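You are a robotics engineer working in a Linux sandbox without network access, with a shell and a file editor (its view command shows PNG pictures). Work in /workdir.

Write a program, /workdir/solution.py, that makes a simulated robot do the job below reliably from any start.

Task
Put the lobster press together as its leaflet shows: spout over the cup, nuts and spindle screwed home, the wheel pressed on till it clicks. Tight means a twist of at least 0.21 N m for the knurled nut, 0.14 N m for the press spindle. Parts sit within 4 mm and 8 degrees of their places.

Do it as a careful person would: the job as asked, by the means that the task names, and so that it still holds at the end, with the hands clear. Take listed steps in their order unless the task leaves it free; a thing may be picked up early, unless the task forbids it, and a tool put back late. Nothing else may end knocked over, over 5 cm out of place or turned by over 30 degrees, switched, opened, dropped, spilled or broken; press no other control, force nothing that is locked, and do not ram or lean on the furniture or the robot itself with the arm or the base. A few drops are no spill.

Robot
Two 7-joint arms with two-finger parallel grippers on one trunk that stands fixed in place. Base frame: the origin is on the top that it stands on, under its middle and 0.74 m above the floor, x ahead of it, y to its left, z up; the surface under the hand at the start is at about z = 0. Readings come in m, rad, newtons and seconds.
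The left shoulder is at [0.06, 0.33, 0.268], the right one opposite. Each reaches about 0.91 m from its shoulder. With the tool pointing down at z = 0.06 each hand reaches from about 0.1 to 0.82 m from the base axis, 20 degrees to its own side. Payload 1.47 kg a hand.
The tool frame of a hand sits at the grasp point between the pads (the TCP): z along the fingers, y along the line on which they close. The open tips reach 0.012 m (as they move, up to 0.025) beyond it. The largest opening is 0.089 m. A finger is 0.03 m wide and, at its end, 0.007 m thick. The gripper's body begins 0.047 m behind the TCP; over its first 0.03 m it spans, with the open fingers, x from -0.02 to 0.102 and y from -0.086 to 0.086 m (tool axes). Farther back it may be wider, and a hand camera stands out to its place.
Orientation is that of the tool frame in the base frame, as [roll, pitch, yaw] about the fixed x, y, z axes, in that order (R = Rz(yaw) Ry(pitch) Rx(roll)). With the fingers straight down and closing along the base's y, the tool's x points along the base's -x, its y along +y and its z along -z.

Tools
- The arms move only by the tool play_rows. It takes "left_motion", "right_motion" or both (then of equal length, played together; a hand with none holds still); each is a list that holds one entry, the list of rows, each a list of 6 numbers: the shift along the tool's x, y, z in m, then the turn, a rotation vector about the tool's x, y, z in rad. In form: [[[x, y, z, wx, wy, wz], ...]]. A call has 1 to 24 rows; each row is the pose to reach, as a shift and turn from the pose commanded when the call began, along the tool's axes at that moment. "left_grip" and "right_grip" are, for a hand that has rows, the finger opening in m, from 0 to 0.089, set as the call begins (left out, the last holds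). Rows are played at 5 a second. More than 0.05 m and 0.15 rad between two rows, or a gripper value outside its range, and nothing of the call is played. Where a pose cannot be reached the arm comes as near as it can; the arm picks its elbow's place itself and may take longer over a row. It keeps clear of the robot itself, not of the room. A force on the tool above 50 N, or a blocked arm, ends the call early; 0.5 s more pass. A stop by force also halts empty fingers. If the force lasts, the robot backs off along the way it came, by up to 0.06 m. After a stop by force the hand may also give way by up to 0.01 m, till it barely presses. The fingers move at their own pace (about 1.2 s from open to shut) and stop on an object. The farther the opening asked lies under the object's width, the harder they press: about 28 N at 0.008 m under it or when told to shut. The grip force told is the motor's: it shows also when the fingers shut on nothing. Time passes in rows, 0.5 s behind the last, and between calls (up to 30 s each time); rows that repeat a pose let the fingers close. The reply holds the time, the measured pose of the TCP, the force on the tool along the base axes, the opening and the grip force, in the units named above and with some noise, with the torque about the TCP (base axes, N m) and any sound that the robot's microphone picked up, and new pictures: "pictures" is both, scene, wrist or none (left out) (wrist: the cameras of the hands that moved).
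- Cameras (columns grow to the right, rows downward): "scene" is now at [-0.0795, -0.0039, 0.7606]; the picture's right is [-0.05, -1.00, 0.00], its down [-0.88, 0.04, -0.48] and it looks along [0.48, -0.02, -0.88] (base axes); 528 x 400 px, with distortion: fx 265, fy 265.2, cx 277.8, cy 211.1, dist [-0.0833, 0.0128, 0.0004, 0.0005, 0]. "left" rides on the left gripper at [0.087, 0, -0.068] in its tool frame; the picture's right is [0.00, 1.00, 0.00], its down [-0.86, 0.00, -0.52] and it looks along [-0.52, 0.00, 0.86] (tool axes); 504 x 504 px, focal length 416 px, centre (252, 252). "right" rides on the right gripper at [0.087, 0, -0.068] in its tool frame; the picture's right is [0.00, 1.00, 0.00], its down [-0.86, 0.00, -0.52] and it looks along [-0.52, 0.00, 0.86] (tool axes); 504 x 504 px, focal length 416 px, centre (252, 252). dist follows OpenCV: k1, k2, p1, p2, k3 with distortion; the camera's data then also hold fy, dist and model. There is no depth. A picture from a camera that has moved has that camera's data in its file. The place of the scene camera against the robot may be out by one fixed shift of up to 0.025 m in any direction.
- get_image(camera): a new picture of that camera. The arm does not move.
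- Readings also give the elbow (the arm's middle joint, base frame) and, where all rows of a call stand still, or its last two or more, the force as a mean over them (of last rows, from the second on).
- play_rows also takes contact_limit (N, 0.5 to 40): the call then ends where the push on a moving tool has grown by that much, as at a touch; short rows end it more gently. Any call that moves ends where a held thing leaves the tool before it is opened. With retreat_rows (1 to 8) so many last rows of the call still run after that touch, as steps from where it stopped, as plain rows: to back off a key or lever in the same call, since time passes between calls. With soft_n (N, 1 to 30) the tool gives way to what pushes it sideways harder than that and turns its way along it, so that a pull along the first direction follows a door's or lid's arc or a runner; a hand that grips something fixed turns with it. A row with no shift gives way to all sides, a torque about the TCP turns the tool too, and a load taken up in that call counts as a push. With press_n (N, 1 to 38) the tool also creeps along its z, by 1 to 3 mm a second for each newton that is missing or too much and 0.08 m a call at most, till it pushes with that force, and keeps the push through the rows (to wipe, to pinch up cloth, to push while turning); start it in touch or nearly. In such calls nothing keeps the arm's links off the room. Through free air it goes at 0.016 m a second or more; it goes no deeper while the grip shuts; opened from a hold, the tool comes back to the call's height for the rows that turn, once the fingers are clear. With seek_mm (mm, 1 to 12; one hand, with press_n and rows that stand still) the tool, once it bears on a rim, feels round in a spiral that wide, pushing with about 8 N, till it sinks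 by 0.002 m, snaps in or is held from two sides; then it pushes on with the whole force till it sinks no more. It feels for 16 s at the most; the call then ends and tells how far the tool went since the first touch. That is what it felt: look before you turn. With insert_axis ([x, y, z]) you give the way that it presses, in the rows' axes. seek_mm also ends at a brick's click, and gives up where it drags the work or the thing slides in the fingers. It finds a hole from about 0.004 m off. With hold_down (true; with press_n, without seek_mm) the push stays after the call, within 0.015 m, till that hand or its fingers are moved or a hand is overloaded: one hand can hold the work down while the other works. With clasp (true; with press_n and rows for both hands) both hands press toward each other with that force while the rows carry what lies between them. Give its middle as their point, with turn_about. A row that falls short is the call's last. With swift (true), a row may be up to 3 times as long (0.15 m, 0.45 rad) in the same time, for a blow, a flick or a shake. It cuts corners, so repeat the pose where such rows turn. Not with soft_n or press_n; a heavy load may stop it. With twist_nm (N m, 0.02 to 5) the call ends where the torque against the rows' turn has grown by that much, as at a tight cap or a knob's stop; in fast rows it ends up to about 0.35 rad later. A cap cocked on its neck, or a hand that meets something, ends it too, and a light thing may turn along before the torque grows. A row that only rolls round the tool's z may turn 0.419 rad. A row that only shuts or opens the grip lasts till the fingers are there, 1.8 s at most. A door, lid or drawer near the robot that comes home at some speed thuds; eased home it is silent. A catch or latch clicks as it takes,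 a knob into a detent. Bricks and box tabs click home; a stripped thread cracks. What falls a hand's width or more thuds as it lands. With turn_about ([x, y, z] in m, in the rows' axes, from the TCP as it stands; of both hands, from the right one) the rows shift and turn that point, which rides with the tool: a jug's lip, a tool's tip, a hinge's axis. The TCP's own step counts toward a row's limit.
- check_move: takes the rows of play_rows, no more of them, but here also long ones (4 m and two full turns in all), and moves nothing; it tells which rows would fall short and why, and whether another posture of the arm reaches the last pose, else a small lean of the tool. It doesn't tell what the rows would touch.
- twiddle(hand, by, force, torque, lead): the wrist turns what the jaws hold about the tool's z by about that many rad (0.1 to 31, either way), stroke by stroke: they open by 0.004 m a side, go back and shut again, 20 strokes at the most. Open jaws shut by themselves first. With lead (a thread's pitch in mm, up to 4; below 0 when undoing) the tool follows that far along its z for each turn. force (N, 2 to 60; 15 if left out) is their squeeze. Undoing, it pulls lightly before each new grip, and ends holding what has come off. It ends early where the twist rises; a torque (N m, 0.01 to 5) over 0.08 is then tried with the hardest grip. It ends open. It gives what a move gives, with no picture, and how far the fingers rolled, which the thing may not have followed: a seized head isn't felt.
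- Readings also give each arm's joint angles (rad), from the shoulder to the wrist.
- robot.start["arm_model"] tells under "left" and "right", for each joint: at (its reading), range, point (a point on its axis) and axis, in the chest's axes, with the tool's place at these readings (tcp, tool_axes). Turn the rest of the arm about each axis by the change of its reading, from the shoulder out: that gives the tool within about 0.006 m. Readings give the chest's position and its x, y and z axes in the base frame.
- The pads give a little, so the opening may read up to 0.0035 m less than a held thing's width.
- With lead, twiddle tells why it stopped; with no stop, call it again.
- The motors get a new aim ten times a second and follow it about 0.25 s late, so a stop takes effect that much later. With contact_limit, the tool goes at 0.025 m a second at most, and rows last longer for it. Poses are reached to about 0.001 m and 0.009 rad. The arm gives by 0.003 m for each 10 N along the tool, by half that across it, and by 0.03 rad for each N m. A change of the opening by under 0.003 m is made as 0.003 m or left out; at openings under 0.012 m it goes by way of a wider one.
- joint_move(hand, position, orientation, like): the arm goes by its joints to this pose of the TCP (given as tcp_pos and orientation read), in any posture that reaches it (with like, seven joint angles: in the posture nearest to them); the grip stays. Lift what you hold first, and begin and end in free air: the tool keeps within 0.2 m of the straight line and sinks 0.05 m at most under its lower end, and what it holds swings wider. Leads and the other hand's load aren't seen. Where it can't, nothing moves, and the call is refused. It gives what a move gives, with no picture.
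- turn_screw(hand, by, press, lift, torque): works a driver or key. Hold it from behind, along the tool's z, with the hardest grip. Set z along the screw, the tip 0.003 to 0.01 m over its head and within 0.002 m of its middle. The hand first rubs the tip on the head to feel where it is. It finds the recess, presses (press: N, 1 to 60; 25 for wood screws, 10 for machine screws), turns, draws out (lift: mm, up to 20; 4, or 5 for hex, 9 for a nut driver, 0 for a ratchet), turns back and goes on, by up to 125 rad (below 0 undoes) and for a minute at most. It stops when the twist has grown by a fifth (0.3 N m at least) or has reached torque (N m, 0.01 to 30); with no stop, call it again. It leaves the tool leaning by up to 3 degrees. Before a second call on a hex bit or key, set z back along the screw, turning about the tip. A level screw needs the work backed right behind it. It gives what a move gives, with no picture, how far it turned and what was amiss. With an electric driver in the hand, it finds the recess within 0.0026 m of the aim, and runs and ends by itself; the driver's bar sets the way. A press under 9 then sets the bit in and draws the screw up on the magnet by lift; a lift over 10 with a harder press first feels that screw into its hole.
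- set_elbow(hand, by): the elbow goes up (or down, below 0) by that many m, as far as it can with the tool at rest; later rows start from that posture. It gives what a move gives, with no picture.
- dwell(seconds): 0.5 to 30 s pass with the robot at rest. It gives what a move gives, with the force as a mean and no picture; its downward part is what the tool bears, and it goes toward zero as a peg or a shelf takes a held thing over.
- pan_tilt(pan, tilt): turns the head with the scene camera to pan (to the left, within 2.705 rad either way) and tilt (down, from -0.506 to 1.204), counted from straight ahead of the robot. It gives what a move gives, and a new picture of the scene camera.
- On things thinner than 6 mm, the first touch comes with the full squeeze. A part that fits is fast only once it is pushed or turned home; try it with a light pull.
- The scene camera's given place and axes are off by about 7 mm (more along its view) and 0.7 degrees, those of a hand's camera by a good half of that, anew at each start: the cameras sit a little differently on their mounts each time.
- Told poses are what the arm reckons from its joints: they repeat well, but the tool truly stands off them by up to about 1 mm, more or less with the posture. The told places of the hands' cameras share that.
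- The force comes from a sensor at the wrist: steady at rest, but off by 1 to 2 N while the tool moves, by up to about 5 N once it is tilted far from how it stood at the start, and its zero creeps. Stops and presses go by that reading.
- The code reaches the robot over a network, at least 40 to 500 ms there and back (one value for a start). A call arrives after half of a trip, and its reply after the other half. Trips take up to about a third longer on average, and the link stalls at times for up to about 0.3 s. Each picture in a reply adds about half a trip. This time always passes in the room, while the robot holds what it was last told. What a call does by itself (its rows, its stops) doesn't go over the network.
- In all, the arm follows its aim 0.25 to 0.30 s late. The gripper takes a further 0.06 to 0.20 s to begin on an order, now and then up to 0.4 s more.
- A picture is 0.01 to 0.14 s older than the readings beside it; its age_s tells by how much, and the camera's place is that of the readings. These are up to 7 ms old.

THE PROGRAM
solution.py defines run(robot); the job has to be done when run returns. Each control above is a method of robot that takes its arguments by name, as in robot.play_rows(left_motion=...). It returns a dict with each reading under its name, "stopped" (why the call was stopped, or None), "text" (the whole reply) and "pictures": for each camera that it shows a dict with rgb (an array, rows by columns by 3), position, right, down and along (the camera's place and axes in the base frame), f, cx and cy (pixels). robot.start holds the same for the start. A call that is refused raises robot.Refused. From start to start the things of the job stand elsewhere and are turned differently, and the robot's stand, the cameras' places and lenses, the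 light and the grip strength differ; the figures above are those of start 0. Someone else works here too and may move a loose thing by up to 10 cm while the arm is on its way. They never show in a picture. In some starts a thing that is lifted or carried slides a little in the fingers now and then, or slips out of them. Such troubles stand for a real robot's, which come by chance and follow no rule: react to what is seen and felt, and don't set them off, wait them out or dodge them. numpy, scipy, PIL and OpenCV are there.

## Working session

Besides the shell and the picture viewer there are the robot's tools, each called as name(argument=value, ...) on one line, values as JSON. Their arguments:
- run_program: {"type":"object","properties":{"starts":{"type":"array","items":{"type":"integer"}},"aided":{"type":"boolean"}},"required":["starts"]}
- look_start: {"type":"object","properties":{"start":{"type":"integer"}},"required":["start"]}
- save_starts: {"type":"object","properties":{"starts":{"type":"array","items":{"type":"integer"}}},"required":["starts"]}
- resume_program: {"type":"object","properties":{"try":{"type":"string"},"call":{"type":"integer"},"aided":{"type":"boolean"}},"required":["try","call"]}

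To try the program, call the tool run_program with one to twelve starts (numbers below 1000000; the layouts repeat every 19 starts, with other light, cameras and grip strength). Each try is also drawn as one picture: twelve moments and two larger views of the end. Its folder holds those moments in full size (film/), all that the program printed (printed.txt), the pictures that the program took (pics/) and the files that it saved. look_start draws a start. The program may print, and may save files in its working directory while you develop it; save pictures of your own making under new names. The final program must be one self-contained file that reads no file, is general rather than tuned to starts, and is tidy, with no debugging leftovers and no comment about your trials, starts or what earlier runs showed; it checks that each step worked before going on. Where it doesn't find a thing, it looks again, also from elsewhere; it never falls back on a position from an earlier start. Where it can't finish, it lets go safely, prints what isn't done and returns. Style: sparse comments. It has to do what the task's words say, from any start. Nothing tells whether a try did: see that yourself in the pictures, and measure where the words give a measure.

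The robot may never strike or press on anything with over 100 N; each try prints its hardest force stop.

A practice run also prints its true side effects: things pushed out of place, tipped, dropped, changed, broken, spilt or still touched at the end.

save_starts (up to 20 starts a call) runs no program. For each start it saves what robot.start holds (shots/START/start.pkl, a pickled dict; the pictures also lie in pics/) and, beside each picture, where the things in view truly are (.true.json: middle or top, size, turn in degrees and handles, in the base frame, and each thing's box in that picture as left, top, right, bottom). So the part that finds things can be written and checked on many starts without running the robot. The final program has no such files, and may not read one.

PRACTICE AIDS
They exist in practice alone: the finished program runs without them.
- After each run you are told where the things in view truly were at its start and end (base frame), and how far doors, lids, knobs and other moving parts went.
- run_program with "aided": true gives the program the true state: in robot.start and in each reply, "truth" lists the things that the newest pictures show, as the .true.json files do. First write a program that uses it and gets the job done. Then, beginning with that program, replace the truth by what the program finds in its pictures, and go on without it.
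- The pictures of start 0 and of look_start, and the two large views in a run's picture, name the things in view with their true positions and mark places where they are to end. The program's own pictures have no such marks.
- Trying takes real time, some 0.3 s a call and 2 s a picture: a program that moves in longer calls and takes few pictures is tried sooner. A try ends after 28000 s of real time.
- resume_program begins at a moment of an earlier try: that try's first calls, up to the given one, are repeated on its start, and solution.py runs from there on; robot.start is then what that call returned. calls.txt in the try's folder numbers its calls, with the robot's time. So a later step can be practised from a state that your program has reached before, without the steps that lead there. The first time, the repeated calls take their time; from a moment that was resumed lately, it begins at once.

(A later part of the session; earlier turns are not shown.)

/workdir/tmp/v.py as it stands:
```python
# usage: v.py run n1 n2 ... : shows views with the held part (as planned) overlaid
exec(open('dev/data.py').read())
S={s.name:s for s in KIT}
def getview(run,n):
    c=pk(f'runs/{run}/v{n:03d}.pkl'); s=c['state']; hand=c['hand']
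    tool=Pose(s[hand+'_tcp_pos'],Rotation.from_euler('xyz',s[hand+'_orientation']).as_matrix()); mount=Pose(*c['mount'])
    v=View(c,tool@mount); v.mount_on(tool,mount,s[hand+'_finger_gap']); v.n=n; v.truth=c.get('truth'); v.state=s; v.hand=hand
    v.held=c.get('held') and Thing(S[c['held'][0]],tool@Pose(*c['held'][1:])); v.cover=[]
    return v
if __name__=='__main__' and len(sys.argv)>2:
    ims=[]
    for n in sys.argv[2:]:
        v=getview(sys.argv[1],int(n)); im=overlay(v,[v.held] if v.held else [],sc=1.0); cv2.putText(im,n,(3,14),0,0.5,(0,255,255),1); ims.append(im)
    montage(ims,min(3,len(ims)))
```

run_program(starts=[0,1,2,3,4,5,6,7,10,11,14,17], aided=true)

```text
start 0: the program ran to its end; ended at 502 s after 243 calls; force stops 0; side effects: press bridge was dropped, not set down; picture: runs/029_start0/film.png
truly, at the start (base frame, m): juice pot middle [0.39, 0.245, 0.033], turned -28.0 degrees; strainer basket middle [0.463, 0.413, 0.041], turned -158.0 degrees; press ram middle [0.278, 0.39, 0.049], turned -132.0 degrees; sauce cup middle [0.149, 0.093, 0.016], turned 6.0 degrees; column foot middle [0.392, -0.283, 0.017], turned -138.0 degrees; fluted column middle [0.415, -0.142, 0.058], turned -91.0 degrees; column foot middle [0.219, 0.099, 0.009], turned 83.0 degrees; fluted column middle [0.413, -0.202, 0.058], turned -91.0 degrees; press bridge middle [0.173, -0.17, 0.009], turned -85.0 degrees; knurled nut middle [0.253, -0.055, 0.013], turned 127.0 degrees; knurled nut middle [0.55, -0.223, 0.013], turned 85.0 degrees; press spindle middle [0.468, -0.053, 0.029], turned -169.0 degrees; hand wheel middle [0.268, -0.368, 0.015], turned -25.0 degrees; lobster press leaflet middle [0.619, 0.095, 0.133], turned -87.0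 degrees; parts board middle [0.333, -0.22, 0.019], turned -91.0 degrees
truly, at the end (base frame, m): juice pot middle [0.511, 0.39, 0.033], turned -97.0 degrees; strainer basket middle [0.388, 0.51, 0.041], turned -100.0 degrees; press ram middle [0.278, 0.39, 0.049], turned -132.0 degrees; sauce cup middle [0.15, 0.109, 0.016], turned 44.0 degrees; column foot middle [0.392, -0.283, 0.017], turned -138.0 degrees; fluted column middle [0.415, -0.142, 0.058], turned -91.0 degrees; column foot middle [0.219, 0.099, 0.009], turned 83.0 degrees; fluted column middle [0.413, -0.202, 0.058], turned -91.0 degrees; press bridge middle [0.181, -0.159, 0.009], turned -82.0 degrees; knurled nut middle [0.253, -0.055, 0.013], turned 127.0 degrees; knurled nut middle [0.55, -0.223, 0.013], turned 85.0 degrees; press spindle middle [0.468, -0.053, 0.029], turned -169.0 degrees; hand wheel middle [0.268, -0.368, 0.015], turned -25.0 degrees
The basket: lies otherwise than it seemed. # 76

start 1: the program ran to its end; ended at 383 s after 204 calls; force stops 0; side effects: press pot was dropped, not set down; press bridge was dropped, not set down; picture: runs/029_start1/film.png
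truly, at the start (base frame, m): juice pot middle [0.37, 0.354, 0.033], turned 92.0 degrees; strainer basket middle [0.345, 0.499, 0.041], turned 14.0 degrees; press ram middle [0.221, 0.169, 0.049], turned -122.0 degrees; sauce cup middle [0.144, 0.012, 0.016], turned 171.0 degrees; column foot middle [0.225, 0.074, 0.009], turned -71.0 degrees; fluted column middle [0.446, -0.078, 0.058], turned -90.0 degrees; column foot middle [0.212, -0.089, 0.009], turned 171.0 degrees; fluted column middle [0.446, -0.138, 0.058], turned -90.0 degrees; press bridge middle [0.19, -0.243, 0.009], turned -93.0 degrees; knurled nut middle [0.357, -0.193, 0.021], turned -101.0 degrees; knurled nut middle [0.328, -0.036, 0.018], turned 100.0 degrees; press spindle middle [0.529, -0.265, 0.013], turned -147.0 degrees; hand wheel middle [0.367, -0.348, 0.014], turned -155.0 degrees; lobster press leaflet middle [0.62, 0.104, 0.133], turned -90.0 degrees; parts board middle [0.366, -0.158, 0.019], turned -90.0 degrees
truly, at the end (base frame, m): juice pot middle [0.495, 0.19, 0.033], turned 1.0 degrees; press ram middle [0.221, 0.169, 0.049], turned -122.0 degrees; sauce cup middle [0.105, -0.002, 0.016], turned 174.0 degrees; column foot middle [0.225, 0.074, 0.009], turned -71.0 degrees; fluted column middle [0.446, -0.078, 0.058], turned -90.0 degrees; column foot middle [0.212, -0.089, 0.009], turned 171.0 degrees; fluted column middle [0.446, -0.138, 0.058], turned -90.0 degrees; press bridge middle [0.149, -0.239, 0.015], turned -89.0 degrees; knurled nut middle [0.357, -0.193, 0.021], turned -101.0 degrees; knurled nut middle [0.328, -0.036, 0.018], turned 100.0 degrees; press spindle middle [0.529, -0.265, 0.013], turned -147.0 degrees; hand wheel middle [0.367, -0.348, 0.014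], turned -155.0 degrees; parts board middle [0.366, -0.158, 0.019], turned -90.0 degrees
The cup: is no longer where it was. # 116

start 2: the program ran to its end; ended at 685 s after 326 calls; force stops 0; side effects: press bridge was dropped, not set down; press pot was dropped, not set down; picture: runs/029_start2/film.png
truly, at the start (base frame, m): juice pot middle [0.419, 0.02, 0.033], turned -164.0 degrees; strainer basket middle [0.285, 0.235, 0.041], turned -96.0 degrees; press ram middle [0.217, -0.044, 0.049], turned 152.0 degrees; sauce cup middle [0.099, 0.031, 0.016], turned 161.0 degrees; column foot middle [0.468, -0.321, 0.009], turned -98.0 degrees; fluted column middle [0.446, -0.378, 0.058], turned -90.0 degrees; column foot middle [0.187, -0.168, 0.009], turned 0.0 degrees; fluted column middle [0.446, -0.438, 0.058], turned -90.0 degrees; knurled nut middle [0.47, -0.263, 0.013], turned 177.0 degrees; knurled nut middle [0.313, -0.612, 0.013], turned 172.0 degrees; hand wheel middle [0.483, -0.536, 0.02], turned 165.0 degrees; lobster press leaflet middle [0.611, -0.247, 0.133], turned -90.0 degrees; parts board middle [0.366, -0.458, 0.019], turned -90.0 degrees
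truly, at the end (base frame, m): juice pot middle [0.475, 0.118, 0.037], turned 169.0 degrees; strainer basket middle [0.287, 0.266, 0.041], turned -98.0 degrees; press ram middle [0.217, -0.044, 0.049], turned 152.0 degrees; sauce cup middle [0.228, 0.101, 0.016], turned 175.0 degrees; column foot middle [0.468, -0.321, 0.009], turned -98.0 degrees; fluted column middle [0.446, -0.378, 0.058], turned -90.0 degrees; column foot middle [0.187, -0.168, 0.009], turned 0.0 degrees; fluted column middle [0.446, -0.438, 0.058], turned -90.0 degrees; press bridge middle [0.192, -0.499, 0.02], turned -160.0 degrees; knurled nut middle [0.47, -0.263, 0.013], turned 177.0 degrees; knurled nut middle [0.313, -0.612, 0.013], turned 172.0 degrees; press spindle middle [0.188, -0.383, 0.029], turned 29.0 degrees; hand wheel middle [0.483, -0.536, 0.02], turned 165.0 degrees; parts board middle [0.366, -0.458, 0.019], turned -90.0 degrees; spinach layer middle [0.314, 0.54, 0.013], turned -90.0 degrees
The pot: the hand met something. # 181
The pot: the hand met something. # 187
The pot: the hand met something. # 193
The pot: the hand met something. # 199
The cup: has slid too far in the fingers. # 215

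start 3: the program ran to its end; ended at 654 s after 324 calls; force stops 0; side effects: press pot was dropped, not set down; press bridge was dropped, not set down; picture: runs/029_start3/film.png
truly, at the start (base frame, m): juice pot middle [0.191, 0.04, 0.033], turned 84.0 degrees; strainer basket middle [0.564, 0.328, 0.041], turned -130.0 degrees; press ram middle [0.294, 0.277, 0.049], turned -8.0 degrees; sauce cup middle [0.278, 0.19, 0.016], turned 154.0 degrees; column foot middle [0.412, 0.194, 0.009], turned 35.0 degrees; fluted column middle [0.446, -0.128, 0.058], turned -90.0 degrees; column foot middle [0.219, -0.076, 0.009], turned 97.0 degrees; fluted column middle [0.446, -0.188, 0.058], turned -90.0 degrees; press bridge middle [0.28, -0.208, 0.017], turned -90.0 degrees; knurled nut middle [0.404, -0.373, 0.013], turned -22.0 degrees; knurled nut middle [0.352, -0.25, 0.021], turned 90.0 degrees; press spindle middle [0.182, -0.207, 0.029], turned -60.0 degrees; hand wheel middle [0.485, -0.279, 0.02], turned 83.0 degrees; parts board middle [0.366, -0.208, 0.019], turned -90.0 degrees; lobster press leaflet middle [0.615, 0.027, 0.133], turned -86.0 degrees
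truly, at the end (base frame, m): juice pot middle [0.384, -0.079, 0.048], turned 141.0 degrees; strainer basket middle [0.564, 0.327, 0.041], turned -130.0 degrees; press ram middle [0.294, 0.277, 0.049], turned -8.0 degrees; sauce cup middle [0.281, 0.187, 0.016], turned 156.0 degrees; column foot middle [0.412, 0.194, 0.009], turned 35.0 degrees; fluted column middle [0.446, -0.128, 0.058], turned -90.0 degrees; column foot middle [0.215, -0.091, 0.009], turned 81.0 degrees; fluted column middle [0.446, -0.188, 0.058], turned -90.0 degrees; press bridge middle [0.284, -0.192, 0.017], turned -86.0 degrees; knurled nut middle [0.404, -0.373, 0.013], turned -22.0 degrees; knurled nut middle [0.352, -0.25, 0.021], turned 90.0 degrees; press spindle middle [0.182, -0.207, 0.029], turned -60.0 degrees; hand wheel middle [0.485, -0.279, 0.02], turned 83.0 degrees; parts board middle [0.366, -0.208, 0.019], turned -90.0 degrees

start 4: the program ran to its end; ended at 569 s after 289 calls; force stops 0; side effects: press bridge was dropped, not set down; press pot was dropped, not set down; press basket was dropped, not set down; picture: runs/029_start4/film.png
truly, at the start (base frame, m): juice pot middle [0.351, 0.14, 0.033], turned 13.0 degrees; strainer basket middle [0.499, 0.331, 0.041], turned 79.0 degrees; press ram middle [0.19, -0.07, 0.049], turned -10.0 degrees; sauce cup middle [0.118, 0.195, 0.016], turned 47.0 degrees; column foot middle [0.203, -0.187, 0.009], turned 35.0 degrees; fluted column middle [0.446, -0.228, 0.058], turned -90.0 degrees; column foot middle [0.14, -0.208, 0.009], turned -113.0 degrees; fluted column middle [0.446, -0.288, 0.058], turned -90.0 degrees; press bridge middle [0.28, -0.308, 0.017], turned -90.0 degrees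; knurled nut middle [0.393, -0.178, 0.013], turned -76.0 degrees; knurled nut middle [0.289, -0.457, 0.013], turned 94.0 degrees; press spindle middle [0.388, -0.228, 0.038], turned -90.0 degrees; hand wheel middle [0.418, -0.363, 0.022], turned -90.0 degrees; lobster press leaflet middle [0.596, -0.016, 0.133], turned -89.0 degrees; parts board middle [0.366, -0.308, 0.019], turned -90.0 degrees
truly, at the end (base frame, m): juice pot middle [0.63, 0.381, 0.033], turned 83.0 degrees; strainer basket middle [0.449, 0.463, 0.041], turned 35.0 degrees; press ram middle [0.19, -0.07, 0.049], turned -10.0 degrees; sauce cup middle [0.163, 0.201, 0.016], turned 26.0 degrees; column foot middle [0.203, -0.187, 0.009], turned 35.0 degrees; fluted column middle [0.446, -0.228, 0.058], turned -90.0 degrees; column foot middle [0.14, -0.208, 0.009], turned -113.0 degrees; fluted column middle [0.446, -0.288, 0.058], turned -90.0 degrees; press bridge middle [0.28, -0.304, 0.017], turned -91.0 degrees; knurled nut middle [0.393, -0.178, 0.013], turned -76.0 degrees; knurled nut middle [0.289, -0.457, 0.013], turned 94.0 degrees; press spindle middle [0.388, -0.228, 0.038], turned -90.0 degrees; hand wheel middle [0.418, -0.363, 0.022], turned -90.0 degrees; parts board middle [0.366, -0.308, 0.019], turned -90.0 degrees
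The pot: is no longer where it was. # 117
The pot: lies otherwise than it seemed. # 129
The pot: the hand met something. # 135
The pot: lies otherwise than it seemed. # 209

start 5: the program ran to its end; ended at 467 s after 239 calls; force stops 0; side effects: press pot was dropped, not set down; press bridge was dropped, not set down; press basket was dropped, not set down; picture: runs/029_start5/film.png
truly, at the start (base frame, m): juice pot middle [0.429, -0.01, 0.033], turned -72.0 degrees; strainer basket middle [0.348, 0.153, 0.041], turned 45.0 degrees; press ram middle [0.231, -0.111, 0.049], turned -124.0 degrees; sauce cup middle [0.175, -0.019, 0.016], turned 162.0 degrees; column foot middle [0.454, -0.343, 0.013], turned 122.0 degrees; fluted column middle [0.461, -0.393, 0.058], turned -93.0 degrees; column foot middle [0.26, -0.656, 0.009], turned -148.0 degrees; fluted column middle [0.458, -0.453, 0.058], turned -93.0 degrees; press bridge middle [0.166, -0.518, 0.009], turned -92.0 degrees; knurled nut middle [0.213, -0.322, 0.013], turned 156.0 degrees; knurled nut middle [0.299, -0.503, 0.021], turned -53.0 degrees; press spindle middle [0.224, -0.202, 0.029], turned 144.0 degrees; hand wheel middle [0.49, -0.577, 0.02], turned -115.0 degrees; lobster press leaflet middle [0.621, -0.156, 0.133], turned -90.0 degrees; parts board middle [0.377, -0.469, 0.019], turned -93.0 degrees
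truly, at the end (base frame, m): juice pot middle [0.433, 0.116, 0.033], turned -126.0 degrees; strainer basket middle [0.238, 0.194, 0.041], turned 44.0 degrees; press ram middle [0.231, -0.111, 0.049], turned -124.0 degrees; sauce cup middle [0.207, -0.02, 0.016], turned 162.0 degrees; column foot middle [0.454, -0.343, 0.013], turned 122.0 degrees; fluted column middle [0.461, -0.393, 0.058], turned -93.0 degrees; column foot middle [0.26, -0.656, 0.009], turned -148.0 degrees; fluted column middle [0.458, -0.453, 0.058], turned -93.0 degrees; press bridge middle [0.168, -0.515, 0.009], turned -88.0 degrees; knurled nut middle [0.213, -0.322, 0.013], turned 156.0 degrees; knurled nut middle [0.299, -0.503, 0.021], turned -53.0 degrees; press spindle middle [0.224, -0.202, 0.029], turned 144.0 degrees; hand wheel middle [0.49, -0.577, 0.02], turned -115.0 degrees; parts board middle [0.377, -0.469, 0.019], turned -93.0 degrees; spinach layer middle [0.314, 0.54, 0.013], turned -90.0 degrees

start 6: the program ran to its end; ended at 673 s after 299 calls; force stops 0; side effects: press pot was dropped, not set down; picture: runs/029_start6/film.png
truly, at the start (base frame, m): juice pot middle [0.428, 0.181, 0.033], turned 95.0 degrees; strainer basket middle [0.503, 0.389, 0.041], turned -150.0 degrees; press ram middle [0.246, 0.208, 0.049], turned -46.0 degrees; sauce cup middle [0.157, -0.034, 0.016], turned 68.0 degrees; column foot middle [0.148, 0.08, 0.009], turned -90.0 degrees; fluted column middle [0.446, -0.178, 0.058], turned -90.0 degrees; column foot middle [0.45, -0.125, 0.009], turned 167.0 degrees; fluted column middle [0.446, -0.238, 0.058], turned -90.0 degrees; press bridge middle [0.218, -0.305, 0.014], turned 64.0 degrees; knurled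 nut middle [0.172, -0.153, 0.013], turned 13.0 degrees; press spindle middle [0.224, 0.107, 0.029], turned -147.0 degrees; hand wheel middle [0.418, -0.313, 0.022], turned -90.0 degrees; lobster press leaflet middle [0.616, -0.002, 0.133], turned -92.0 degrees; parts board middle [0.366, -0.258, 0.019], turned -90.0 degrees
truly, at the end (base frame, m): juice pot middle [0.496, -0.063, 0.047], turned -60.0 degrees; strainer basket middle [0.512, 0.392, 0.041], turned -149.0 degrees; press ram middle [0.246, 0.208, 0.049], turned -46.0 degrees; sauce cup middle [0.205, -0.077, 0.016], turned 66.0 degrees; column foot middle [0.148, 0.08, 0.009], turned -90.0 degrees; fluted column middle [0.446, -0.178, 0.058], turned -90.0 degrees; column foot middle [0.449, -0.125, 0.009], turned 168.0 degrees; fluted column middle [0.446, -0.238, 0.058], turned -90.0 degrees; press bridge middle [0.196, -0.291, 0.015], turned 69.0 degrees; knurled nut middle [0.297, -0.443, 0.013], turned -123.0 degrees; knurled nut middle [0.172, -0.153, 0.013], turned 13.0 degrees; press spindle middle [0.224, 0.107, 0.029], turned -147.0 degrees; hand wheel middle [0.418, -0.313, 0.022], turned -90.0 degrees; parts board middle [0.366, -0.258, 0.019], turned -90.0 degrees

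start 7: the program ran to its end; ended at 613 s after 317 calls; force stops 0; side effects: press bridge was dropped, not set down; press basket was dropped, not set down; press pot was dropped, not set down; picture: runs/029_start7/film.png
truly, at the start (base frame, m): juice pot middle [0.352, 0.157, 0.033], turned -173.0 degrees; strainer basket middle [0.529, 0.218, 0.041], turned -80.0 degrees; press ram middle [0.357, 0.338, 0.049], turned 87.0 degrees; sauce cup middle [0.237, 0.173, 0.016], turned -66.0 degrees; column foot middle [0.191, -0.049, 0.009], turned 27.0 degrees; fluted column middle [0.446, -0.232, 0.058], turned -90.0 degrees; column foot middle [0.251, 0.075, 0.009], turned -151.0 degrees; fluted column middle [0.446, -0.292, 0.058], turned -90.0 degrees; press bridge middle [0.297, -0.452, 0.015], turned 78.0 degrees; knurled nut middle [0.159, -0.11, 0.013], turned 159.0 degrees; knurled nut middle [0.244, -0.112, 0.013], turned 49.0 degrees; press spindle middle [0.39, -0.512, 0.029], turned 105.0 degrees; hand wheel middle [0.507, -0.393, 0.015], turned 98.0 degrees; lobster press leaflet middle [0.597, -0.072, 0.133], turned -88.0 degrees; parts board middle [0.366, -0.313, 0.019], turned -90.0 degrees
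truly, at the end (base frame, m): juice pot middle [0.472, 0.156, 0.033], turned 68.0 degrees; strainer basket middle [0.434, 0.313, 0.04], turned 92.0 degrees; press ram middle [0.356, 0.338, 0.049], turned 87.0 degrees; sauce cup middle [0.471, 0.388, 0.016], turned -77.0 degrees; column foot middle [0.191, -0.049, 0.009], turned 27.0 degrees; fluted column middle [0.446, -0.232, 0.058], turned -90.0 degrees; column foot middle [0.251, 0.075, 0.009], turned -151.0 degrees; fluted column middle [0.446, -0.292, 0.058], turned -90.0 degrees; press bridge middle [0.286, -0.448, 0.016], turned 71.0 degrees; knurled nut middle [0.159, -0.11, 0.013], turned 159.0 degrees; knurled nut middle [0.244, -0.112, 0.013], turned 49.0 degrees; press spindle middle [0.39, -0.512, 0.029], turned 105.0 degrees; hand wheel middle [0.507, -0.393, 0.015], turned 98.0 degrees; parts board middle [0.366, -0.313, 0.019], turned -90.0 degrees
The bridge: slipped out of the fingers. # 66
The bridge: slipped out of the fingers. # 85
The cup: lies otherwise than it seemed. # 250

start 10: the program ran to its end; ended at 661 s after 316 calls; force stops 0; side effects: press bridge was dropped, not set down; picture: runs/029_start10/film.png
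truly, at the start (base frame, m): juice pot middle [0.444, 0.296, 0.033], turned -69.0 degrees; strainer basket middle [0.474, 0.447, 0.041], turned 81.0 degrees; press ram middle [0.218, 0.422, 0.049], turned 60.0 degrees; sauce cup middle [0.207, 0.229, 0.016], turned -177.0 degrees; column foot middle [0.244, 0.124, 0.009], turned 12.0 degrees; fluted column middle [0.446, -0.078, 0.058], turned -90.0 degrees; column foot middle [0.478, 0.002, 0.009], turned 66.0 degrees; fluted column middle [0.446, -0.138, 0.058], turned -90.0 degrees; press bridge middle [0.221, -0.174, 0.014], turned -127.0 degrees; knurled nut middle [0.279, -0.046, 0.021], turned -150.0 degrees; knurled nut middle [0.326, -0.306, 0.013], turned 155.0 degrees; press spindle middle [0.403, -0.125, 0.037], turned -32.0 degrees; hand wheel middle [0.494, -0.252, 0.015], turned 12.0 degrees; lobster press leaflet middle [0.631, 0.132, 0.133], turned -91.0 degrees; parts board middle [0.366, -0.158, 0.019], turned -90.0 degrees
truly, at the end (base frame, m): juice pot middle [0.358, 0.292, 0.033], turned 95.0 degrees; strainer basket middle [0.35, 0.48, 0.041], turned 80.0 degrees; press ram middle [0.218, 0.422, 0.049], turned 60.0 degrees; sauce cup middle [0.283, 0.344, 0.016], turned 95.0 degrees; column foot middle [0.244, 0.124, 0.009], turned 12.0 degrees; fluted column middle [0.446, -0.078, 0.058], turned -90.0 degrees; column foot middle [0.478, 0.002, 0.009], turned 66.0 degrees; fluted column middle [0.446, -0.138, 0.058], turned -90.0 degrees; press bridge middle [0.191, -0.132, 0.014], turned -148.0 degrees; knurled nut middle [0.279, -0.046, 0.021], turned -150.0 degrees; knurled nut middle [0.326, -0.306, 0.013], turned 155.0 degrees; press spindle middle [0.403, -0.125, 0.037],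 turned -32.0 degrees; hand wheel middle [0.494, -0.252, 0.015], turned 12.0 degrees; parts board middle [0.366, -0.158, 0.019], turned -90.0 degrees
The basket: slipped out of the fingers. # 91
The cup: is no longer where it was. # 154

start 11: the program ran to its end; ended at 545 s after 285 calls; force stops 0; side effects: none; picture: runs/029_start11/film.png
truly, at the start (base frame, m): juice pot middle [0.302, 0.256, 0.033], turned 84.0 degrees; strainer basket middle [0.445, 0.374, 0.041], turned 180.0 degrees; press ram middle [0.183, 0.45, 0.049], turned 61.0 degrees; sauce cup middle [0.47, 0.114, 0.016], turned -129.0 degrees; column foot middle [0.209, 0.138, 0.009], turned -166.0 degrees; fluted column middle [0.446, -0.078, 0.058], turned -90.0 degrees; column foot middle [0.389, -0.346, 0.009], turned 56.0 degrees; fluted column middle [0.446, -0.138, 0.058], turned -90.0 degrees; press bridge middle [0.146, -0.048, 0.009], turned 64.0 degrees; knurled nut middle [0.187, -0.248, 0.013], turned 124.0 degrees; knurled nut middle [0.243, -0.336, 0.013], turned -133.0 degrees; press spindle middle [0.351, -0.013, 0.029], turned 82.0 degrees; hand wheel middle [0.418, -0.213, 0.022], turned -90.0 degrees; lobster press leaflet middle [0.628, 0.132, 0.133], turned -89.0 degrees; parts board middle [0.366, -0.158, 0.019], turned -90.0 degrees
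truly, at the end (base frame, m): juice pot middle [0.42, 0.392, 0.038], turned -179.0 degrees; strainer basket middle [0.525, 0.503, 0.04], turned 119.0 degrees; press ram middle [0.183, 0.45, 0.049], turned 61.0 degrees; sauce cup middle [0.369, 0.54, 0.022], turned -78.0 degrees; column foot middle [0.209, 0.138, 0.009], turned -166.0 degrees; fluted column middle [0.446, -0.078, 0.058], turned -90.0 degrees; column foot middle [0.389, -0.346, 0.009], turned 56.0 degrees; fluted column middle [0.446, -0.138, 0.058], turned -90.0 degrees; press bridge middle [0.152, -0.047, 0.009], turned 52.0 degrees; knurled nut middle [0.187, -0.248, 0.013], turned 124.0 degrees; knurled nut middle [0.243, -0.336, 0.013], turned -133.0 degrees; press spindle middle [0.351, -0.013, 0.029], turned 82.0 degrees; hand wheel middle [0.418, -0.213, 0.022], turned -90.0 degrees; parts board middle [0.366, -0.158, 0.019], turned -90.0 degrees
The cup: is no longer where it was. # 211
The cup: the hand met something. # 251
The cup: the hand met something. # 259

start 14: the program ran to its end; ended at 689 s after 342 calls; force stops 1, the hardest at 54 N; side effects: none; picture: runs/029_start14/film.png
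truly, at the start (base frame, m): juice pot middle [0.343, 0.31, 0.033], turned -104.0 degrees; strainer basket middle [0.397, 0.493, 0.041], turned 89.0 degrees; press ram middle [0.276, 0.444, 0.049], turned -118.0 degrees; sauce cup middle [0.185, 0.244, 0.016], turned 94.0 degrees; column foot middle [0.155, 0.008, 0.009], turned 130.0 degrees; fluted column middle [0.396, -0.078, 0.058], turned -90.0 degrees; column foot middle [0.191, 0.083, 0.009], turned -40.0 degrees; fluted column middle [0.396, -0.138, 0.058], turned -90.0 degrees; press bridge middle [0.23, -0.158, 0.017], turned -90.0 degrees; knurled nut middle [0.442, -0.031, 0.013], turned -54.0 degrees; knurled nut middle [0.206, -0.294, 0.013], turned 13.0 degrees; press spindle middle [0.275, -0.201, 0.037], turned 12.0 degrees; hand wheel middle [0.395, -0.231, 0.022], turned -70.0 degrees; lobster press leaflet middle [0.566, 0.221, 0.133], turned -92.0 degrees; parts board middle [0.316, -0.158, 0.019], turned -90.0 degrees
truly, at the end (base frame, m): juice pot middle [0.45, 0.402, 0.053], turned -126.0 degrees; sauce cup middle [0.372, 0.337, 0.016], turned -103.0 degrees; column foot middle [0.155, 0.008, 0.009], turned 130.0 degrees; fluted column middle [0.396, -0.078, 0.058], turned -90.0 degrees; column foot middle [0.191, 0.083, 0.009], turned -40.0 degrees; fluted column middle [0.396, -0.138, 0.058], turned -90.0 degrees; press bridge middle [0.228, -0.152, 0.017], turned -91.0 degrees; knurled nut middle [0.442, -0.031, 0.013], turned -54.0 degrees; knurled nut middle [0.206, -0.294, 0.013], turned 13.0 degrees; press spindle middle [0.275, -0.201, 0.037], turned 12.0 degrees; hand wheel middle [0.395, -0.231, 0.022], turned -70.0 degrees
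The cup: lies otherwise than it seemed. # 252
The cup: lies otherwise than it seemed. # 261
The cup: lies otherwise than it seemed. # 265

start 17: the program ran to its end; ended at 420 s after 221 calls; force stops 0; side effects: press pot was dropped, not set down; press bridge was dropped, not set down; picture: runs/029_start17/film.png
truly, at the start (base frame, m): juice pot middle [0.348, 0.151, 0.033], turned -58.0 degrees; strainer basket middle [0.452, 0.335, 0.041], turned 34.0 degrees; press ram middle [0.271, 0.336, 0.049], turned 132.0 degrees; sauce cup middle [0.144, 0.002, 0.016], turned 7.0 degrees; column foot middle [0.116, 0.066, 0.009], turned -160.0 degrees; fluted column middle [0.407, -0.144, 0.058], turned -87.0 degrees; column foot middle [0.292, -0.302, 0.017], turned -135.0 degrees; fluted column middle [0.41, -0.204, 0.058], turned -87.0 degrees; press bridge middle [0.239, -0.132, 0.017], turned 170.0 degrees; knurled nut middle [0.095, -0.176, 0.013], turned -168.0 degrees; knurled nut middle [0.248, -0.438, 0.013], turned 107.0 degrees; press spindle middle [0.414, -0.03, 0.029], turned -3.0 degrees; hand wheel middle [0.431, -0.296, 0.022], turned 75.0 degrees; lobster press leaflet middle [0.578, 0.031, 0.133], turned -89.0 degrees; parts board middle [0.331, -0.228, 0.019], turned -87.0 degrees
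truly, at the end (base frame, m): juice pot middle [0.354, 0.468, 0.038], turned 177.0 degrees; strainer basket middle [0.483, 0.346, 0.041], turned 36.0 degrees; press ram middle [0.266, 0.333, 0.049], turned 132.0 degrees; sauce cup middle [0.166, 0.004, 0.016], turned -4.0 degrees; column foot middle [0.116, 0.066, 0.009], turned -160.0 degrees; fluted column middle [0.407, -0.144, 0.058], turned -87.0 degrees; column foot middle [0.292, -0.301, 0.017], turned -135.0 degrees; fluted column middle [0.411, -0.204, 0.058], turned -87.0 degrees; press bridge middle [0.238, -0.13, 0.017], turned 160.0 degrees; knurled nut middle [0.095, -0.176, 0.013], turned -168.0 degrees; knurled nut middle [0.248, -0.438, 0.013], turned 107.0 degrees; press spindle middle [0.414, -0.03, 0.029], turned -3.0 degrees; hand wheel middle [0.432, -0.296, 0.022], turned 74.0 degrees
The bridge: the fingers met something. # 59
The basket: lies otherwise than it seemed. # 84
```

```bash
cd /workdir; for i in 0 1 2 3 4 5 6 7 10 11 14 17; do echo "--- $i"; grep -E "DROPPED|DEAD|STAGED|== stage|look_into|force" runs/029_start$i/log.txt | cut -c1-190; done; grep -c " ok " tmp/sim2_b.txt; grep FAIL tmp/sim2_b.txt | cut -c1-60; wc -l tmp/sim2_b.txt
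```

```text
--- 0
DROPPED pot from 0.11 true [([0.391, 0.261, 0.033], 0)] found ([0.3911, 0.2629, 0.0326], 0, 0.719)
DROPPED bridge from 0.17 true [([0.176, -0.166, 0.009], 0)] found ([0.1767, -0.1656, 0.0094], 0, 0.704)
   look_into 0.378 223.706 172.151 22
DROPPED basket from 0.07 true [([0.38, 0.456, 0.041], 90)] found ([0.3803, 0.4555, 0.0418], 89, 0.812)
DROPPED pot from 0.1 true [([0.429, 0.364, 0.033], 0)] found ([0.4303, 0.3649, 0.0332], 0, 0.709)
DROPPED cup from 0.08 true [([0.147, 0.091, 0.016], 0)] found ([0.1464, 0.0915, 0.0149], 0, 0.723)
DROPPED bridge from 0.18 true [([0.176, -0.165, 0.009], 0)] found ([0.1766, -0.1645, 0.0086], 0, 0.673)
DROPPED pot from 0.08 true [([0.511, 0.39, 0.033], 0)] found ([0.5123, 0.39, 0.032], 0, 0.705)
DROPPED cup from 0.09 true [([0.15, 0.109, 0.016], 0)] found ([0.1499, 0.1091, 0.0145], 0, 0.641)
DROPPED bridge from 0.19 true [([0.181, -0.159, 0.009], 0)] found ([0.1813, -0.1586, 0.0092], 0, 0.701)
--- 1
DROPPED pot from 0.15 true [([0.495, 0.19, 0.033], 180)] found ([0.4963, 0.1883, 0.0336], 180, 0.636)
DROPPED bridge from 0.09 true [([0.186, -0.243, 0.009], 0)] found ([0.1859, -0.2446, 0.0088], 0, 0.723)
   look_into -0.134 167.495 202.716 24
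DROPPED basket from 0.09 true [([0.2, 0.521, 0.041], 90)] found ([0.2008, 0.5207, 0.0412], 89, 0.759)
DEAD no plan pot 3.14 [0.4963, 0.1883, 0.0336]
DROPPED cup from 0.14 true [([0.108, -0.026, 0.016], 0)] found ([0.1079, -0.0267, 0.0152], 0, 0.714)
DROPPED bridge from 0.17 true [([0.149, -0.239, 0.015], 90)] found ([0.1498, -0.24, 0.0159], 90, 0.755)
DROPPED cup from 0.07 true [([0.105, -0.002, 0.016], 0)] found ([0.1057, -0.0027, 0.0148], 0, 0.719)
DEAD no plan bridge 1.571 [0.1498, -0.24, 0.0159]
--- 2
DROPPED pot from 0.15 true [([0.478, -0.037, 0.033], 0)] found ([0.4796, -0.037, 0.0329], 0, 0.682)
DROPPED bridge from 0.18 true [([0.176, -0.475, 0.013], 3)] found ([0.1764, -0.4754, 0.0138], 3, 0.791)
DROPPED basket from 0.14 true [([0.287, 0.266, 0.041], 0)] found ([0.2865, 0.2662, 0.041], 0, 0.817)
DROPPED pot from 0.12 true [([0.483, 0.122, 0.038], 90)] found ([0.4838, 0.1224, 0.0391], 89, 0.745)
DROPPED cup from 0.13 true [([0.077, 0.136, 0.016], 180)] found ([0.0761, 0.1362, 0.0163], 180, 0.646)
DROPPED bridge from 0.18 true [([0.18, -0.47, 0.014], 3)] found ([0.1805, -0.4703, 0.0145], 3, 0.807)
== stage pot left 1.557 -> 0.0 # 174
== stage pot left 1.556 -> 0.0 # 181
== stage pot left 1.574 -> 0.0 # 187
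== stage pot left 1.573 -> 0.0 # 193
== stage cup left 3.141 -> 1.553 # 199
== stage cup right 3.142 -> 1.553 # 226
STAGED cup [([0.147, 0.08, 0.021], 88)]
== stage cup right 1.553 -> 1.553 # 252
STAGED cup [([0.33, 0.059, 0.021], 88)]
== stage cup left 1.553 -> 0.0 # 275
STAGED cup [([0.228, 0.101, 0.016], 0)]
DROPPED bridge from 0.15 true [([0.192, -0.499, 0.02], 89)] found ([0.1921, -0.4984, 0.0195], 90, 0.828)
--- 3
DROPPED pot from 0.15 true [([0.221, -0.017, 0.033], 0)] found ([0.22, -0.0181, 0.0324], 0, 0.651)
DROPPED bridge from 0.11 true [([0.279, -0.206, 0.017], 0)] found ([0.2791, -0.2056, 0.0169], 0, 0.717)
DROPPED basket from 0.11 true [([0.564, 0.327, 0.041], 0)] found ([0.5639, 0.3279, 0.0401], 0, 0.752)
DROPPED pot from 0.15 true [([0.382, -0.08, 0.049], 44)] found None
DROPPED cup from 0.11 true [([0.276, 0.188, 0.016], 0)] found ([0.2761, 0.1882, 0.0148], 0, 0.638)
DROPPED bridge from 0.15 true [([0.284, -0.194, 0.017], 0)] found ([0.285, -0.1934, 0.0171], 0, 0.725)
DEAD not found pot
DROPPED cup from 0.04 true [([0.281, 0.187, 0.016], 0)] found ([0.2813, 0.1873, 0.0147], 0, 0.652)
DROPPED bridge from 0.15 true [([0.284, -0.192, 0.017], 0)] found ([0.2845, -0.1916, 0.0169], 0, 0.717)
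--- 4
DROPPED pot from 0.13 true [([0.324, 0.28, 0.038], 90)] found ([0.3241, 0.2794, 0.042], 89, 0.622)
DROPPED bridge from 0.14 true [([0.281, -0.309, 0.017], 0)] found ([0.2812, -0.3091, 0.0165], 0, 0.671)
   look_into 0.159 193.571 109.695 23
DROPPED basket from 0.13 true [([0.449, 0.463, 0.041], 90)] found ([0.4491, 0.4635, 0.0409], 89, 0.739)
== stage pot left 1.554 -> 0.0 # 110
== stage pot left 1.556 -> 0.0 # 125
== stage pot left 1.556 -> 0.0 # 129
== stage pot left 1.56 -> 0.0 # 135
STAGED pot [([0.355, 0.222, 0.033], 0)]
DROPPED cup from 0.11 true [([0.132, 0.191, 0.016], 0)] found ([0.1315, 0.1909, 0.0149], 0, 0.724)
DROPPED bridge from 0.13 true [([0.28, -0.309, 0.017], 0)] found ([0.2798, -0.309, 0.0163], 0, 0.647)
DROPPED pot from 0.14 true [([0.63, 0.381, 0.033], 180)] found ([0.6317, 0.3805, 0.0328], 180, 0.586)
DROPPED cup from 0.12 true [([0.163, 0.201, 0.016], 0)] found ([0.1629, 0.2006, 0.0147], 0, 0.716)
DROPPED bridge from 0.16 true [([0.28, -0.304, 0.017], 0)] found ([0.2797, -0.3042, 0.0169], 0, 0.669)
--- 5
DROPPED pot from 0.15 true [([0.471, 0.016, 0.033], 0)] found ([0.4725, 0.0157, 0.0331], 0, 0.665)
DROPPED bridge from 0.05 true [([0.164, -0.518, 0.009], 0)] found ([0.1647, -0.5183, 0.008], 0, 0.782)
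DROPPED basket from 0.17 true [([0.238, 0.194, 0.041], 0)] found ([0.2381, 0.194, 0.0403], 0, 0.825)
DROPPED pot from 0.04 true [([0.45, 0.068, 0.033], 0)] found ([0.4511, 0.0678, 0.0328], 0, 0.666)
DROPPED cup from 0.16 true [([0.183, -0.002, 0.016], 0)] found ([0.1832, -0.0018, 0.0143], 0, 0.757)
DROPPED bridge from 0.18 true [([0.166, -0.516, 0.009], 0)] found ([0.1662, -0.516, 0.0075], 0, 0.786)
DROPPED pot from 0.19 true [([0.433, 0.116, 0.033], 0)] found ([0.4339, 0.115, 0.0325], 0, 0.669)
DROPPED cup from 0.09 true [([0.207, -0.02, 0.016], 0)] found ([0.2066, -0.0193, 0.0151], 0, 0.744)
DROPPED bridge from 0.11 true [([0.168, -0.515, 0.009], 0)] found ([0.1679, -0.5151, 0.0087], 0, 0.778)
--- 6
DROPPED pot from 0.16 true [([0.385, 0.323, 0.033], 0)] found ([0.3831, 0.3239, 0.0325], 0, 0.651)
DROPPED bridge from 0.09 true [([0.22, -0.306, 0.014], 5)] found ([0.2195, -0.3062, 0.0125], 3, 0.716)
DROPPED basket from 0.04 true [([0.511, 0.39, 0.041], 0)] found ([0.5113, 0.3903, 0.0407], 0, 0.663)
DROPPED pot from 0.15 true [([0.416, 0.3, 0.033], 0)] found ([0.4147, 0.3008, 0.0326], 0, 0.61)
DROPPED cup from 0.15 true [([0.206, -0.078, 0.016], 0)] found ([0.2068, -0.0768, 0.0152], 0, 0.665)
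DROPPED bridge from 0.05 true [([0.225, -0.306, 0.014], 6)] found ([0.2255, -0.3051, 0.0128], 6, 0.663)
DROPPED pot from 0.06 true [([0.496, -0.063, 0.047], 45)] found None
DROPPED cup from 0.09 true [([0.205, -0.077, 0.016], 0)] found ([0.2046, -0.0762, 0.0151], 0, 0.662)
DROPPED bridge from 0.07 true [([0.196, -0.291, 0.015], 90)] found ([0.196, -0.2907, 0.014], 90, 0.601)
--- 7
DROPPED pot from 0.13 true [([0.369, 0.149, 0.033], 0)] found ([0.3699, 0.1472, 0.0332], 0, 0.684)
DROPPED bridge from 0.15 true [([0.288, -0.449, 0.016], 4)] found ([0.2886, -0.4488, 0.016], 4, 0.804)
   look_into -0.145 127.62 176.979 30
DROPPED basket from 0.13 true [([0.416, 0.253, 0.041], 90)] found ([0.4169, 0.2525, 0.0419], 89, 0.709)
DROPPED pot from 0.15 true [([0.458, 0.097, 0.033], 0)] found ([0.4597, 0.0981, 0.0335], 0, 0.691)
   look_into 0.0 59.262 49.242 40
DROPPED cup from 0.07 true [([0.192, 0.17, 0.022], 85)] found ([0.1934, 0.1701, 0.0214], 89, 0.692)
DROPPED bridge from 0.06 true [([0.287, -0.449, 0.016], 4)] found ([0.2875, -0.449, 0.0154], 4, 0.762)
DROPPED pot from 0.04 true [([0.472, 0.156, 0.033], 0)] found ([0.4716, 0.1554, 0.0337], 0, 0.691)
== stage cup left 1.553 -> 0.0 # 243
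== stage cup left 1.485 -> 0.0 # 250
STAGED cup [([0.466, 0.401, 0.016], 0)]
DROPPED cup from 0.13 true [([0.471, 0.388, 0.016], 0)] found ([0.4721, 0.3878, 0.0158], 0, 0.719)
DROPPED bridge from 0.09 true [([0.286, -0.448, 0.016], 4)] found ([0.286, -0.4477, 0.0148], 4, 0.804)
--- 10
DROPPED pot from 0.1 true [([0.459, 0.315, 0.033], 0)] found ([0.4563, 0.3145, 0.0319], 0, 0.657)
DROPPED bridge from 0.17 true [([0.225, -0.17, 0.015], 5)] found ([0.2247, -0.1683, 0.0146], 3, 0.597)
   look_into 0.319 177.957 154.883 27
DROPPED basket from 0.06 true [([0.35, 0.48, 0.041], 90)] found ([0.349, 0.4793, 0.0411], 89, 0.788)
DROPPED pot from 0.08 true [([0.336, 0.322, 0.033], 0)] found ([0.3333, 0.3215, 0.0326], 0, 0.687)
DROPPED cup from 0.09 true [([0.185, 0.29, 0.016], 0)] found ([0.1859, 0.2897, 0.0151], 0, 0.722)
DROPPED bridge from 0.15 true [([0.221, -0.16, 0.014], 4)] found ([0.2208, -0.159, 0.0157], 8, 0.647)
DROPPED pot from 0.09 true [([0.358, 0.292, 0.033], 0)] found ([0.3564, 0.2917, 0.0327], 0, 0.632)
DROPPED cup from 0.13 true [([0.283, 0.344, 0.016], 180)] found None
DROPPED bridge from 0.13 true [([0.191, -0.132, 0.014], 3)] found ([0.1913, -0.1311, 0.0131], 4, 0.633)
--- 11
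DROPPED pot from 0.1 true [([0.354, 0.338, 0.033], 0)] found ([0.3535, 0.3392, 0.0331], 0, 0.606)
DROPPED bridge from 0.12 true [([0.142, -0.042, 0.009], 0)] found ([0.1414, -0.0428, 0.009], 0, 0.744)
   look_into 0.177 219.323 134.449 24
DROPPED basket from 0.05 true [([0.556, 0.428, 0.041], 90)] found ([0.557, 0.428, 0.0423], 89, 0.748)
DROPPED pot from 0.1 true [([0.44, 0.25, 0.033], 0)] found ([0.441, 0.2499, 0.0326], 0, 0.659)
   look_into 0.0 49.698 26.278 33
DROPPED cup from 0.18 true [([0.477, 0.193, 0.021], 87)] found ([0.476, 0.1923, 0.0211], 89, 0.678)
DROPPED bridge from 0.17 true [([0.146, -0.039, 0.009], 0)] found ([0.1453, -0.0397, 0.009], 0, 0.726)
DROPPED pot from 0.11 true [([0.42, 0.392, 0.038], 90)] found ([0.4209, 0.3915, 0.0409], 89, 0.673)
== stage cup left 1.553 -> 1.553 # 204
   look_into 0.0 46.894 43.025 47
== stage cup left 1.553 -> 1.553 # 221
STAGED cup [([0.369, 0.54, 0.022], 85)]
== stage cup left 1.553 -> 0.0 # 243
== stage cup left 1.552 -> 0.0 # 251
DROPPED bridge from 0.07 true [([0.152, -0.047, 0.009], 0)] found ([0.1512, -0.047, 0.0095], 0, 0.677)
--- 14
DROPPED pot from 0.13 true [([0.443, 0.391, 0.053], 90)] found None
DROPPED bridge from 0.08 true [([0.23, -0.157, 0.017], 0)] found ([0.2301, -0.1563, 0.0169], 0, 0.701)
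DROPPED basket from 0.16 true [([0.331, 0.495, 0.041], 0)] found ([0.3301, 0.4958, 0.0401], 0, 0.826)
DEAD not found pot
   look_into 0.0 47.817 -1.389 50
DROPPED cup from 0.07 true [([0.228, 0.316, 0.022], 85)] found ([0.228, 0.3163, 0.0206], 89, 0.652)
DROPPED bridge from 0.08 true [([0.228, -0.154, 0.017], 0)] found ([0.2287, -0.1534, 0.0167], 0, 0.692)
== stage cup left 1.553 -> 0.0 # 245
== stage cup left 1.469 -> 0.0 # 252
== stage cup left 1.474 -> 0.0 # 261
== stage cup left 1.473 -> 0.0 # 265
  call 288 play_rows t 598.1 stopped in row 3 (left hand): the force on the tool passed its limit at 54 N (the readings are from after the stop); the commanded pose is now the measured one N
STAGED cup [([0.372, 0.337, 0.016], 0)]
DROPPED bridge from 0.04 true [([0.228, -0.152, 0.017], 0)] found ([0.2289, -0.1515, 0.0163], 0, 0.727)
--- 17
DROPPED pot from 0.15 true [([0.415, 0.252, 0.033], 0)] found ([0.4136, 0.2517, 0.0319], 0, 0.671)
DROPPED bridge from 0.09 true [([0.239, -0.131, 0.017], 0)] found ([0.2399, -0.1314, 0.0162], 0, 0.675)
DROPPED basket from 0.07 true [([0.483, 0.346, 0.041], 0)] found ([0.4829, 0.346, 0.0399], 0, 0.792)
DROPPED pot from 0.05 true [([0.354, 0.468, 0.038], 90)] found ([0.3521, 0.4681, 0.0387], 89, 0.649)
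DROPPED cup from 0.15 true [([0.168, 0.011, 0.016], 0)] found ([0.1676, 0.011, 0.0143], 0, 0.778)
DROPPED bridge from 0.1 true [([0.239, -0.129, 0.017], 0)] found ([0.2393, -0.129, 0.0166], 0, 0.707)
DEAD no plan pot 1.558 [0.3521, 0.4681, 0.0387]
DROPPED cup from 0.09 true [([0.166, 0.004, 0.016], 0)] found ([0.1652, 0.0046, 0.0149], 0, 0.755)
DROPPED bridge from 0.14 true [([0.238, -0.13, 0.017], 0)] found ([0.2387, -0.1303, 0.0162], 0, 0.685)
12
4 11 FAIL the foot could not be put in place | bask l0.4 !ba
12 11 FAIL the bridge could not be put in place | foot r3.1 
13 11 FAIL the nut could not be put in place | bask l2.3 !ba
15 tmp/sim2_b.txt
```

```bash
cd /workdir && f(){ awk -v a="$2" -v b="$3" '$0~a{f=1} f{print} f&&$0~b{exit}' runs/029_start$1/log.txt | grep -v -E "swing [0-9]+ None" | cut -c1-230; echo; }; f 2 "# 174" "# 199"; f 11 "# 243" "# 259"; f 14 "# 245" "STAGED"; f 4 "# 110" "STAGED"
```

```text
== stage pot left 1.557 -> 0.0 # 174
   confirm [1.3, 0.5, 1.2] 0.742 [0.7425] 1.556 0.89 36
!! The pot: the hand met something. # 181
== stage pot left 1.556 -> 0.0 # 181
   confirm [-2.4, -0.4, -2.4] 0.717 [0.7171] 1.574 0.862 37
!! The pot: the hand met something. # 187
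== stage pot left 1.574 -> 0.0 # 187
  travel 190 room 5.201 cpu 0.105
   confirm [-5.5, -2.8, -0.0] 0.7 [0.7005] 1.573 0.851 38
!! The pot: the hand met something. # 193
== stage pot left 1.573 -> 0.0 # 193
  travel 196 room 3.587 cpu 0.099
   confirm [-0.4, -1.0, 1.1] 0.683 [0.683] 1.558 0.825 39
!! The pot: the hand met something. # 199

== stage cup left 1.553 -> 0.0 # 243
   confirm [-0.0, -0.5, 4.1] 0.639 [0.6387] 1.485 1.0 52
   confirm [-1.7, 0.1, -3.0] 0.546 [0.5671, 0.5215] 1.552 1.0 53
!! The cup: the hand met something. # 251
== stage cup left 1.552 -> 0.0 # 251
   confirm [0.8609, -0.0043, -0.2445] 0.666 [0.6657] 1.552 1.0 54
   confirm [-0.0054, 0.1262, 0.0669] 0.585 [0.6441, 0.5189] 1.552 1.0 55
!! The cup: the hand met something. # 259

== stage cup left 1.553 -> 0.0 # 245
   confirm [-0.4, -1.1, 0.8] 0.686 [0.6859] 1.469 1.0 61
!! The cup: lies otherwise than it seemed. # 252
== stage cup left 1.469 -> 0.0 # 252
  travel 260 room 6.286 cpu 1.113
   confirm [0.1611, -0.1895, -0.2084] 0.633 [0.6804, 0.5587] 1.474 0.88 62
!! The cup: lies otherwise than it seemed. # 261
== stage cup left 1.474 -> 0.0 # 261
   confirm [0.1317, -0.2052, -0.2077] 0.601 [0.6751, 0.5537, 0.4874] 1.473 0.75 63
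!! The cup: lies otherwise than it seemed. # 265
== stage cup left 1.473 -> 0.0 # 265
   confirm [0.167, -0.5436, -0.5595] 0.533 [0.5943, 0.5148, 0.3961, 0.5285] 1.551 0.722 64
   confirm [0.7, 1.1, 2.1] 0.515 [0.5071, 0.447, 0.4976, 0.5451] 1.551 0.712 65
    gripped # 274 t 579.8 [0.2, -0.0, 0.1] [-0.0, 6.0, 3.0] F [-0.1, -0.8, 0.0] gap 42.2 []
  REFUSED 276 joint_move joint_move was refused (it found no way there; nothing moved)
  REFUSED 278 joint_move joint_move was refused (it found no way there; nothing moved)
   inhand [-2.1, 0.1, -1.2] [-0.7, 2.6, 0.1] 0.607 28.191 66
   inhand [-2.6, 0.1, -0.3] [-3.7, 23.1, 1.2] 0.722 49.21 66
   TRUE-before [-3.3, -0.1, -2.2] TRUE-est [-0.7, -0.2, -1.9] tilt true 2 est 1.5
  call 288 play_rows t 598.1 stopped in row 3 (left hand): the force on the tool passed its limit at 54 N (the readings are from after the stop); the commanded pose is now the measured one None
STAGED cup [([0.372, 0.337, 0.016], 0)]

== stage pot left 1.554 -> 0.0 # 110
   confirm [-0.4, 2.3, 0.0] 0.698 [0.6977] 1.575 0.491 24
   confirm [-0.0457, 0.4303, 0.0014] 0.402 [0.6883, 0.147] 1.576 0.561 25
!! The pot: is no longer where it was. # 117
  search views 26 27 cpu 7.69 t 261.5 [('pot', [324.5, 281.5, 38.5], 1.556, 0.696)] missing []
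== stage pot left 1.556 -> 0.0 # 125
   confirm [-0.8, 0.4, 3.1] 0.733 [0.7328] 1.556 0.734 28
!! The pot: lies otherwise than it seemed. # 129
== stage pot left 1.556 -> 0.0 # 129
   confirm [0.4619, 0.036, -0.2102] 0.729 [0.7249, 0.727] 1.56 0.792 29
!! The pot: the hand met something. # 135
== stage pot left 1.56 -> 0.0 # 135
  travel 138 room 3.753 cpu 0.11
   confirm [-2.2, -4.3, 2.8] 0.873 [0.8734] 1.586 0.594 30
   confirm [-0.7, -0.7, -1.2] 0.637 [0.5978, 0.6544] 1.598 0.607 31
    gripped # 144 t 301.9 [-0.6, -0.6, 2.6] [-11.0, 12.0, -1.0] F [-1.9, 0.4, 9.6] gap 6.0 []
   inhand [-0.2264, -0.7405, -0.141] [1.4, -0.1, -2.4] 0.276 -10.244 32
   inhand [9.5, -0.8, 13.6] [5.8, -12.8, -5.9] 0.847 56.669 32
   TRUE-before [6.4, -4.9, 16.3] TRUE-est [-3.0, -4.1, 2.7] tilt true 2 est 1.4
STAGED pot [([0.355, 0.222, 0.033], 0)]
```

```bash
cd /workdir && ls runs/029_start2 | head -8; sed -n '175,182p' runs/029_start2/calls.txt | cut -c1-330; sed -n '246,252p' runs/029_start11/calls.txt | cut -c1-330;  sed -n '282,291p' runs/029_start14/calls.txt | cut -c1-330; python tmp/v.py 029_start2 36 37 38; cp tmp/a.png tmp/b.png; python tmp/v.py 029_start11 52 53 55
```

```text
calls.txt
film
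film.png
log.txt
pics
printed.txt
s040.pkl
s062.pkl
175 380.2 s joint_move
176 385.1 s joint_move
177 387.1 s play_rows
178 389.3 s play_rows
179 389.6 s get_image
180 394.1 s play_rows
181 396.1 s play_rows
182 401.5 s play_rows
246 472.0 s play_rows
247 472.1 s get_image
248 475.7 s play_rows
249 475.8 s get_image
250 477.3 s play_rows
251 479.1 s play_rows
252 483.7 s play_rows
282 593.8 s play_rows
283 594.9 s play_rows
284 595.9 s play_rows
285 597.0 s play_rows
286 598.1 s play_rows
287 599.4 s play_rows
288 601.2 s play_rows
289 601.4 s get_image
290 604.4 s play_rows
291 606.5 s joint_move
```

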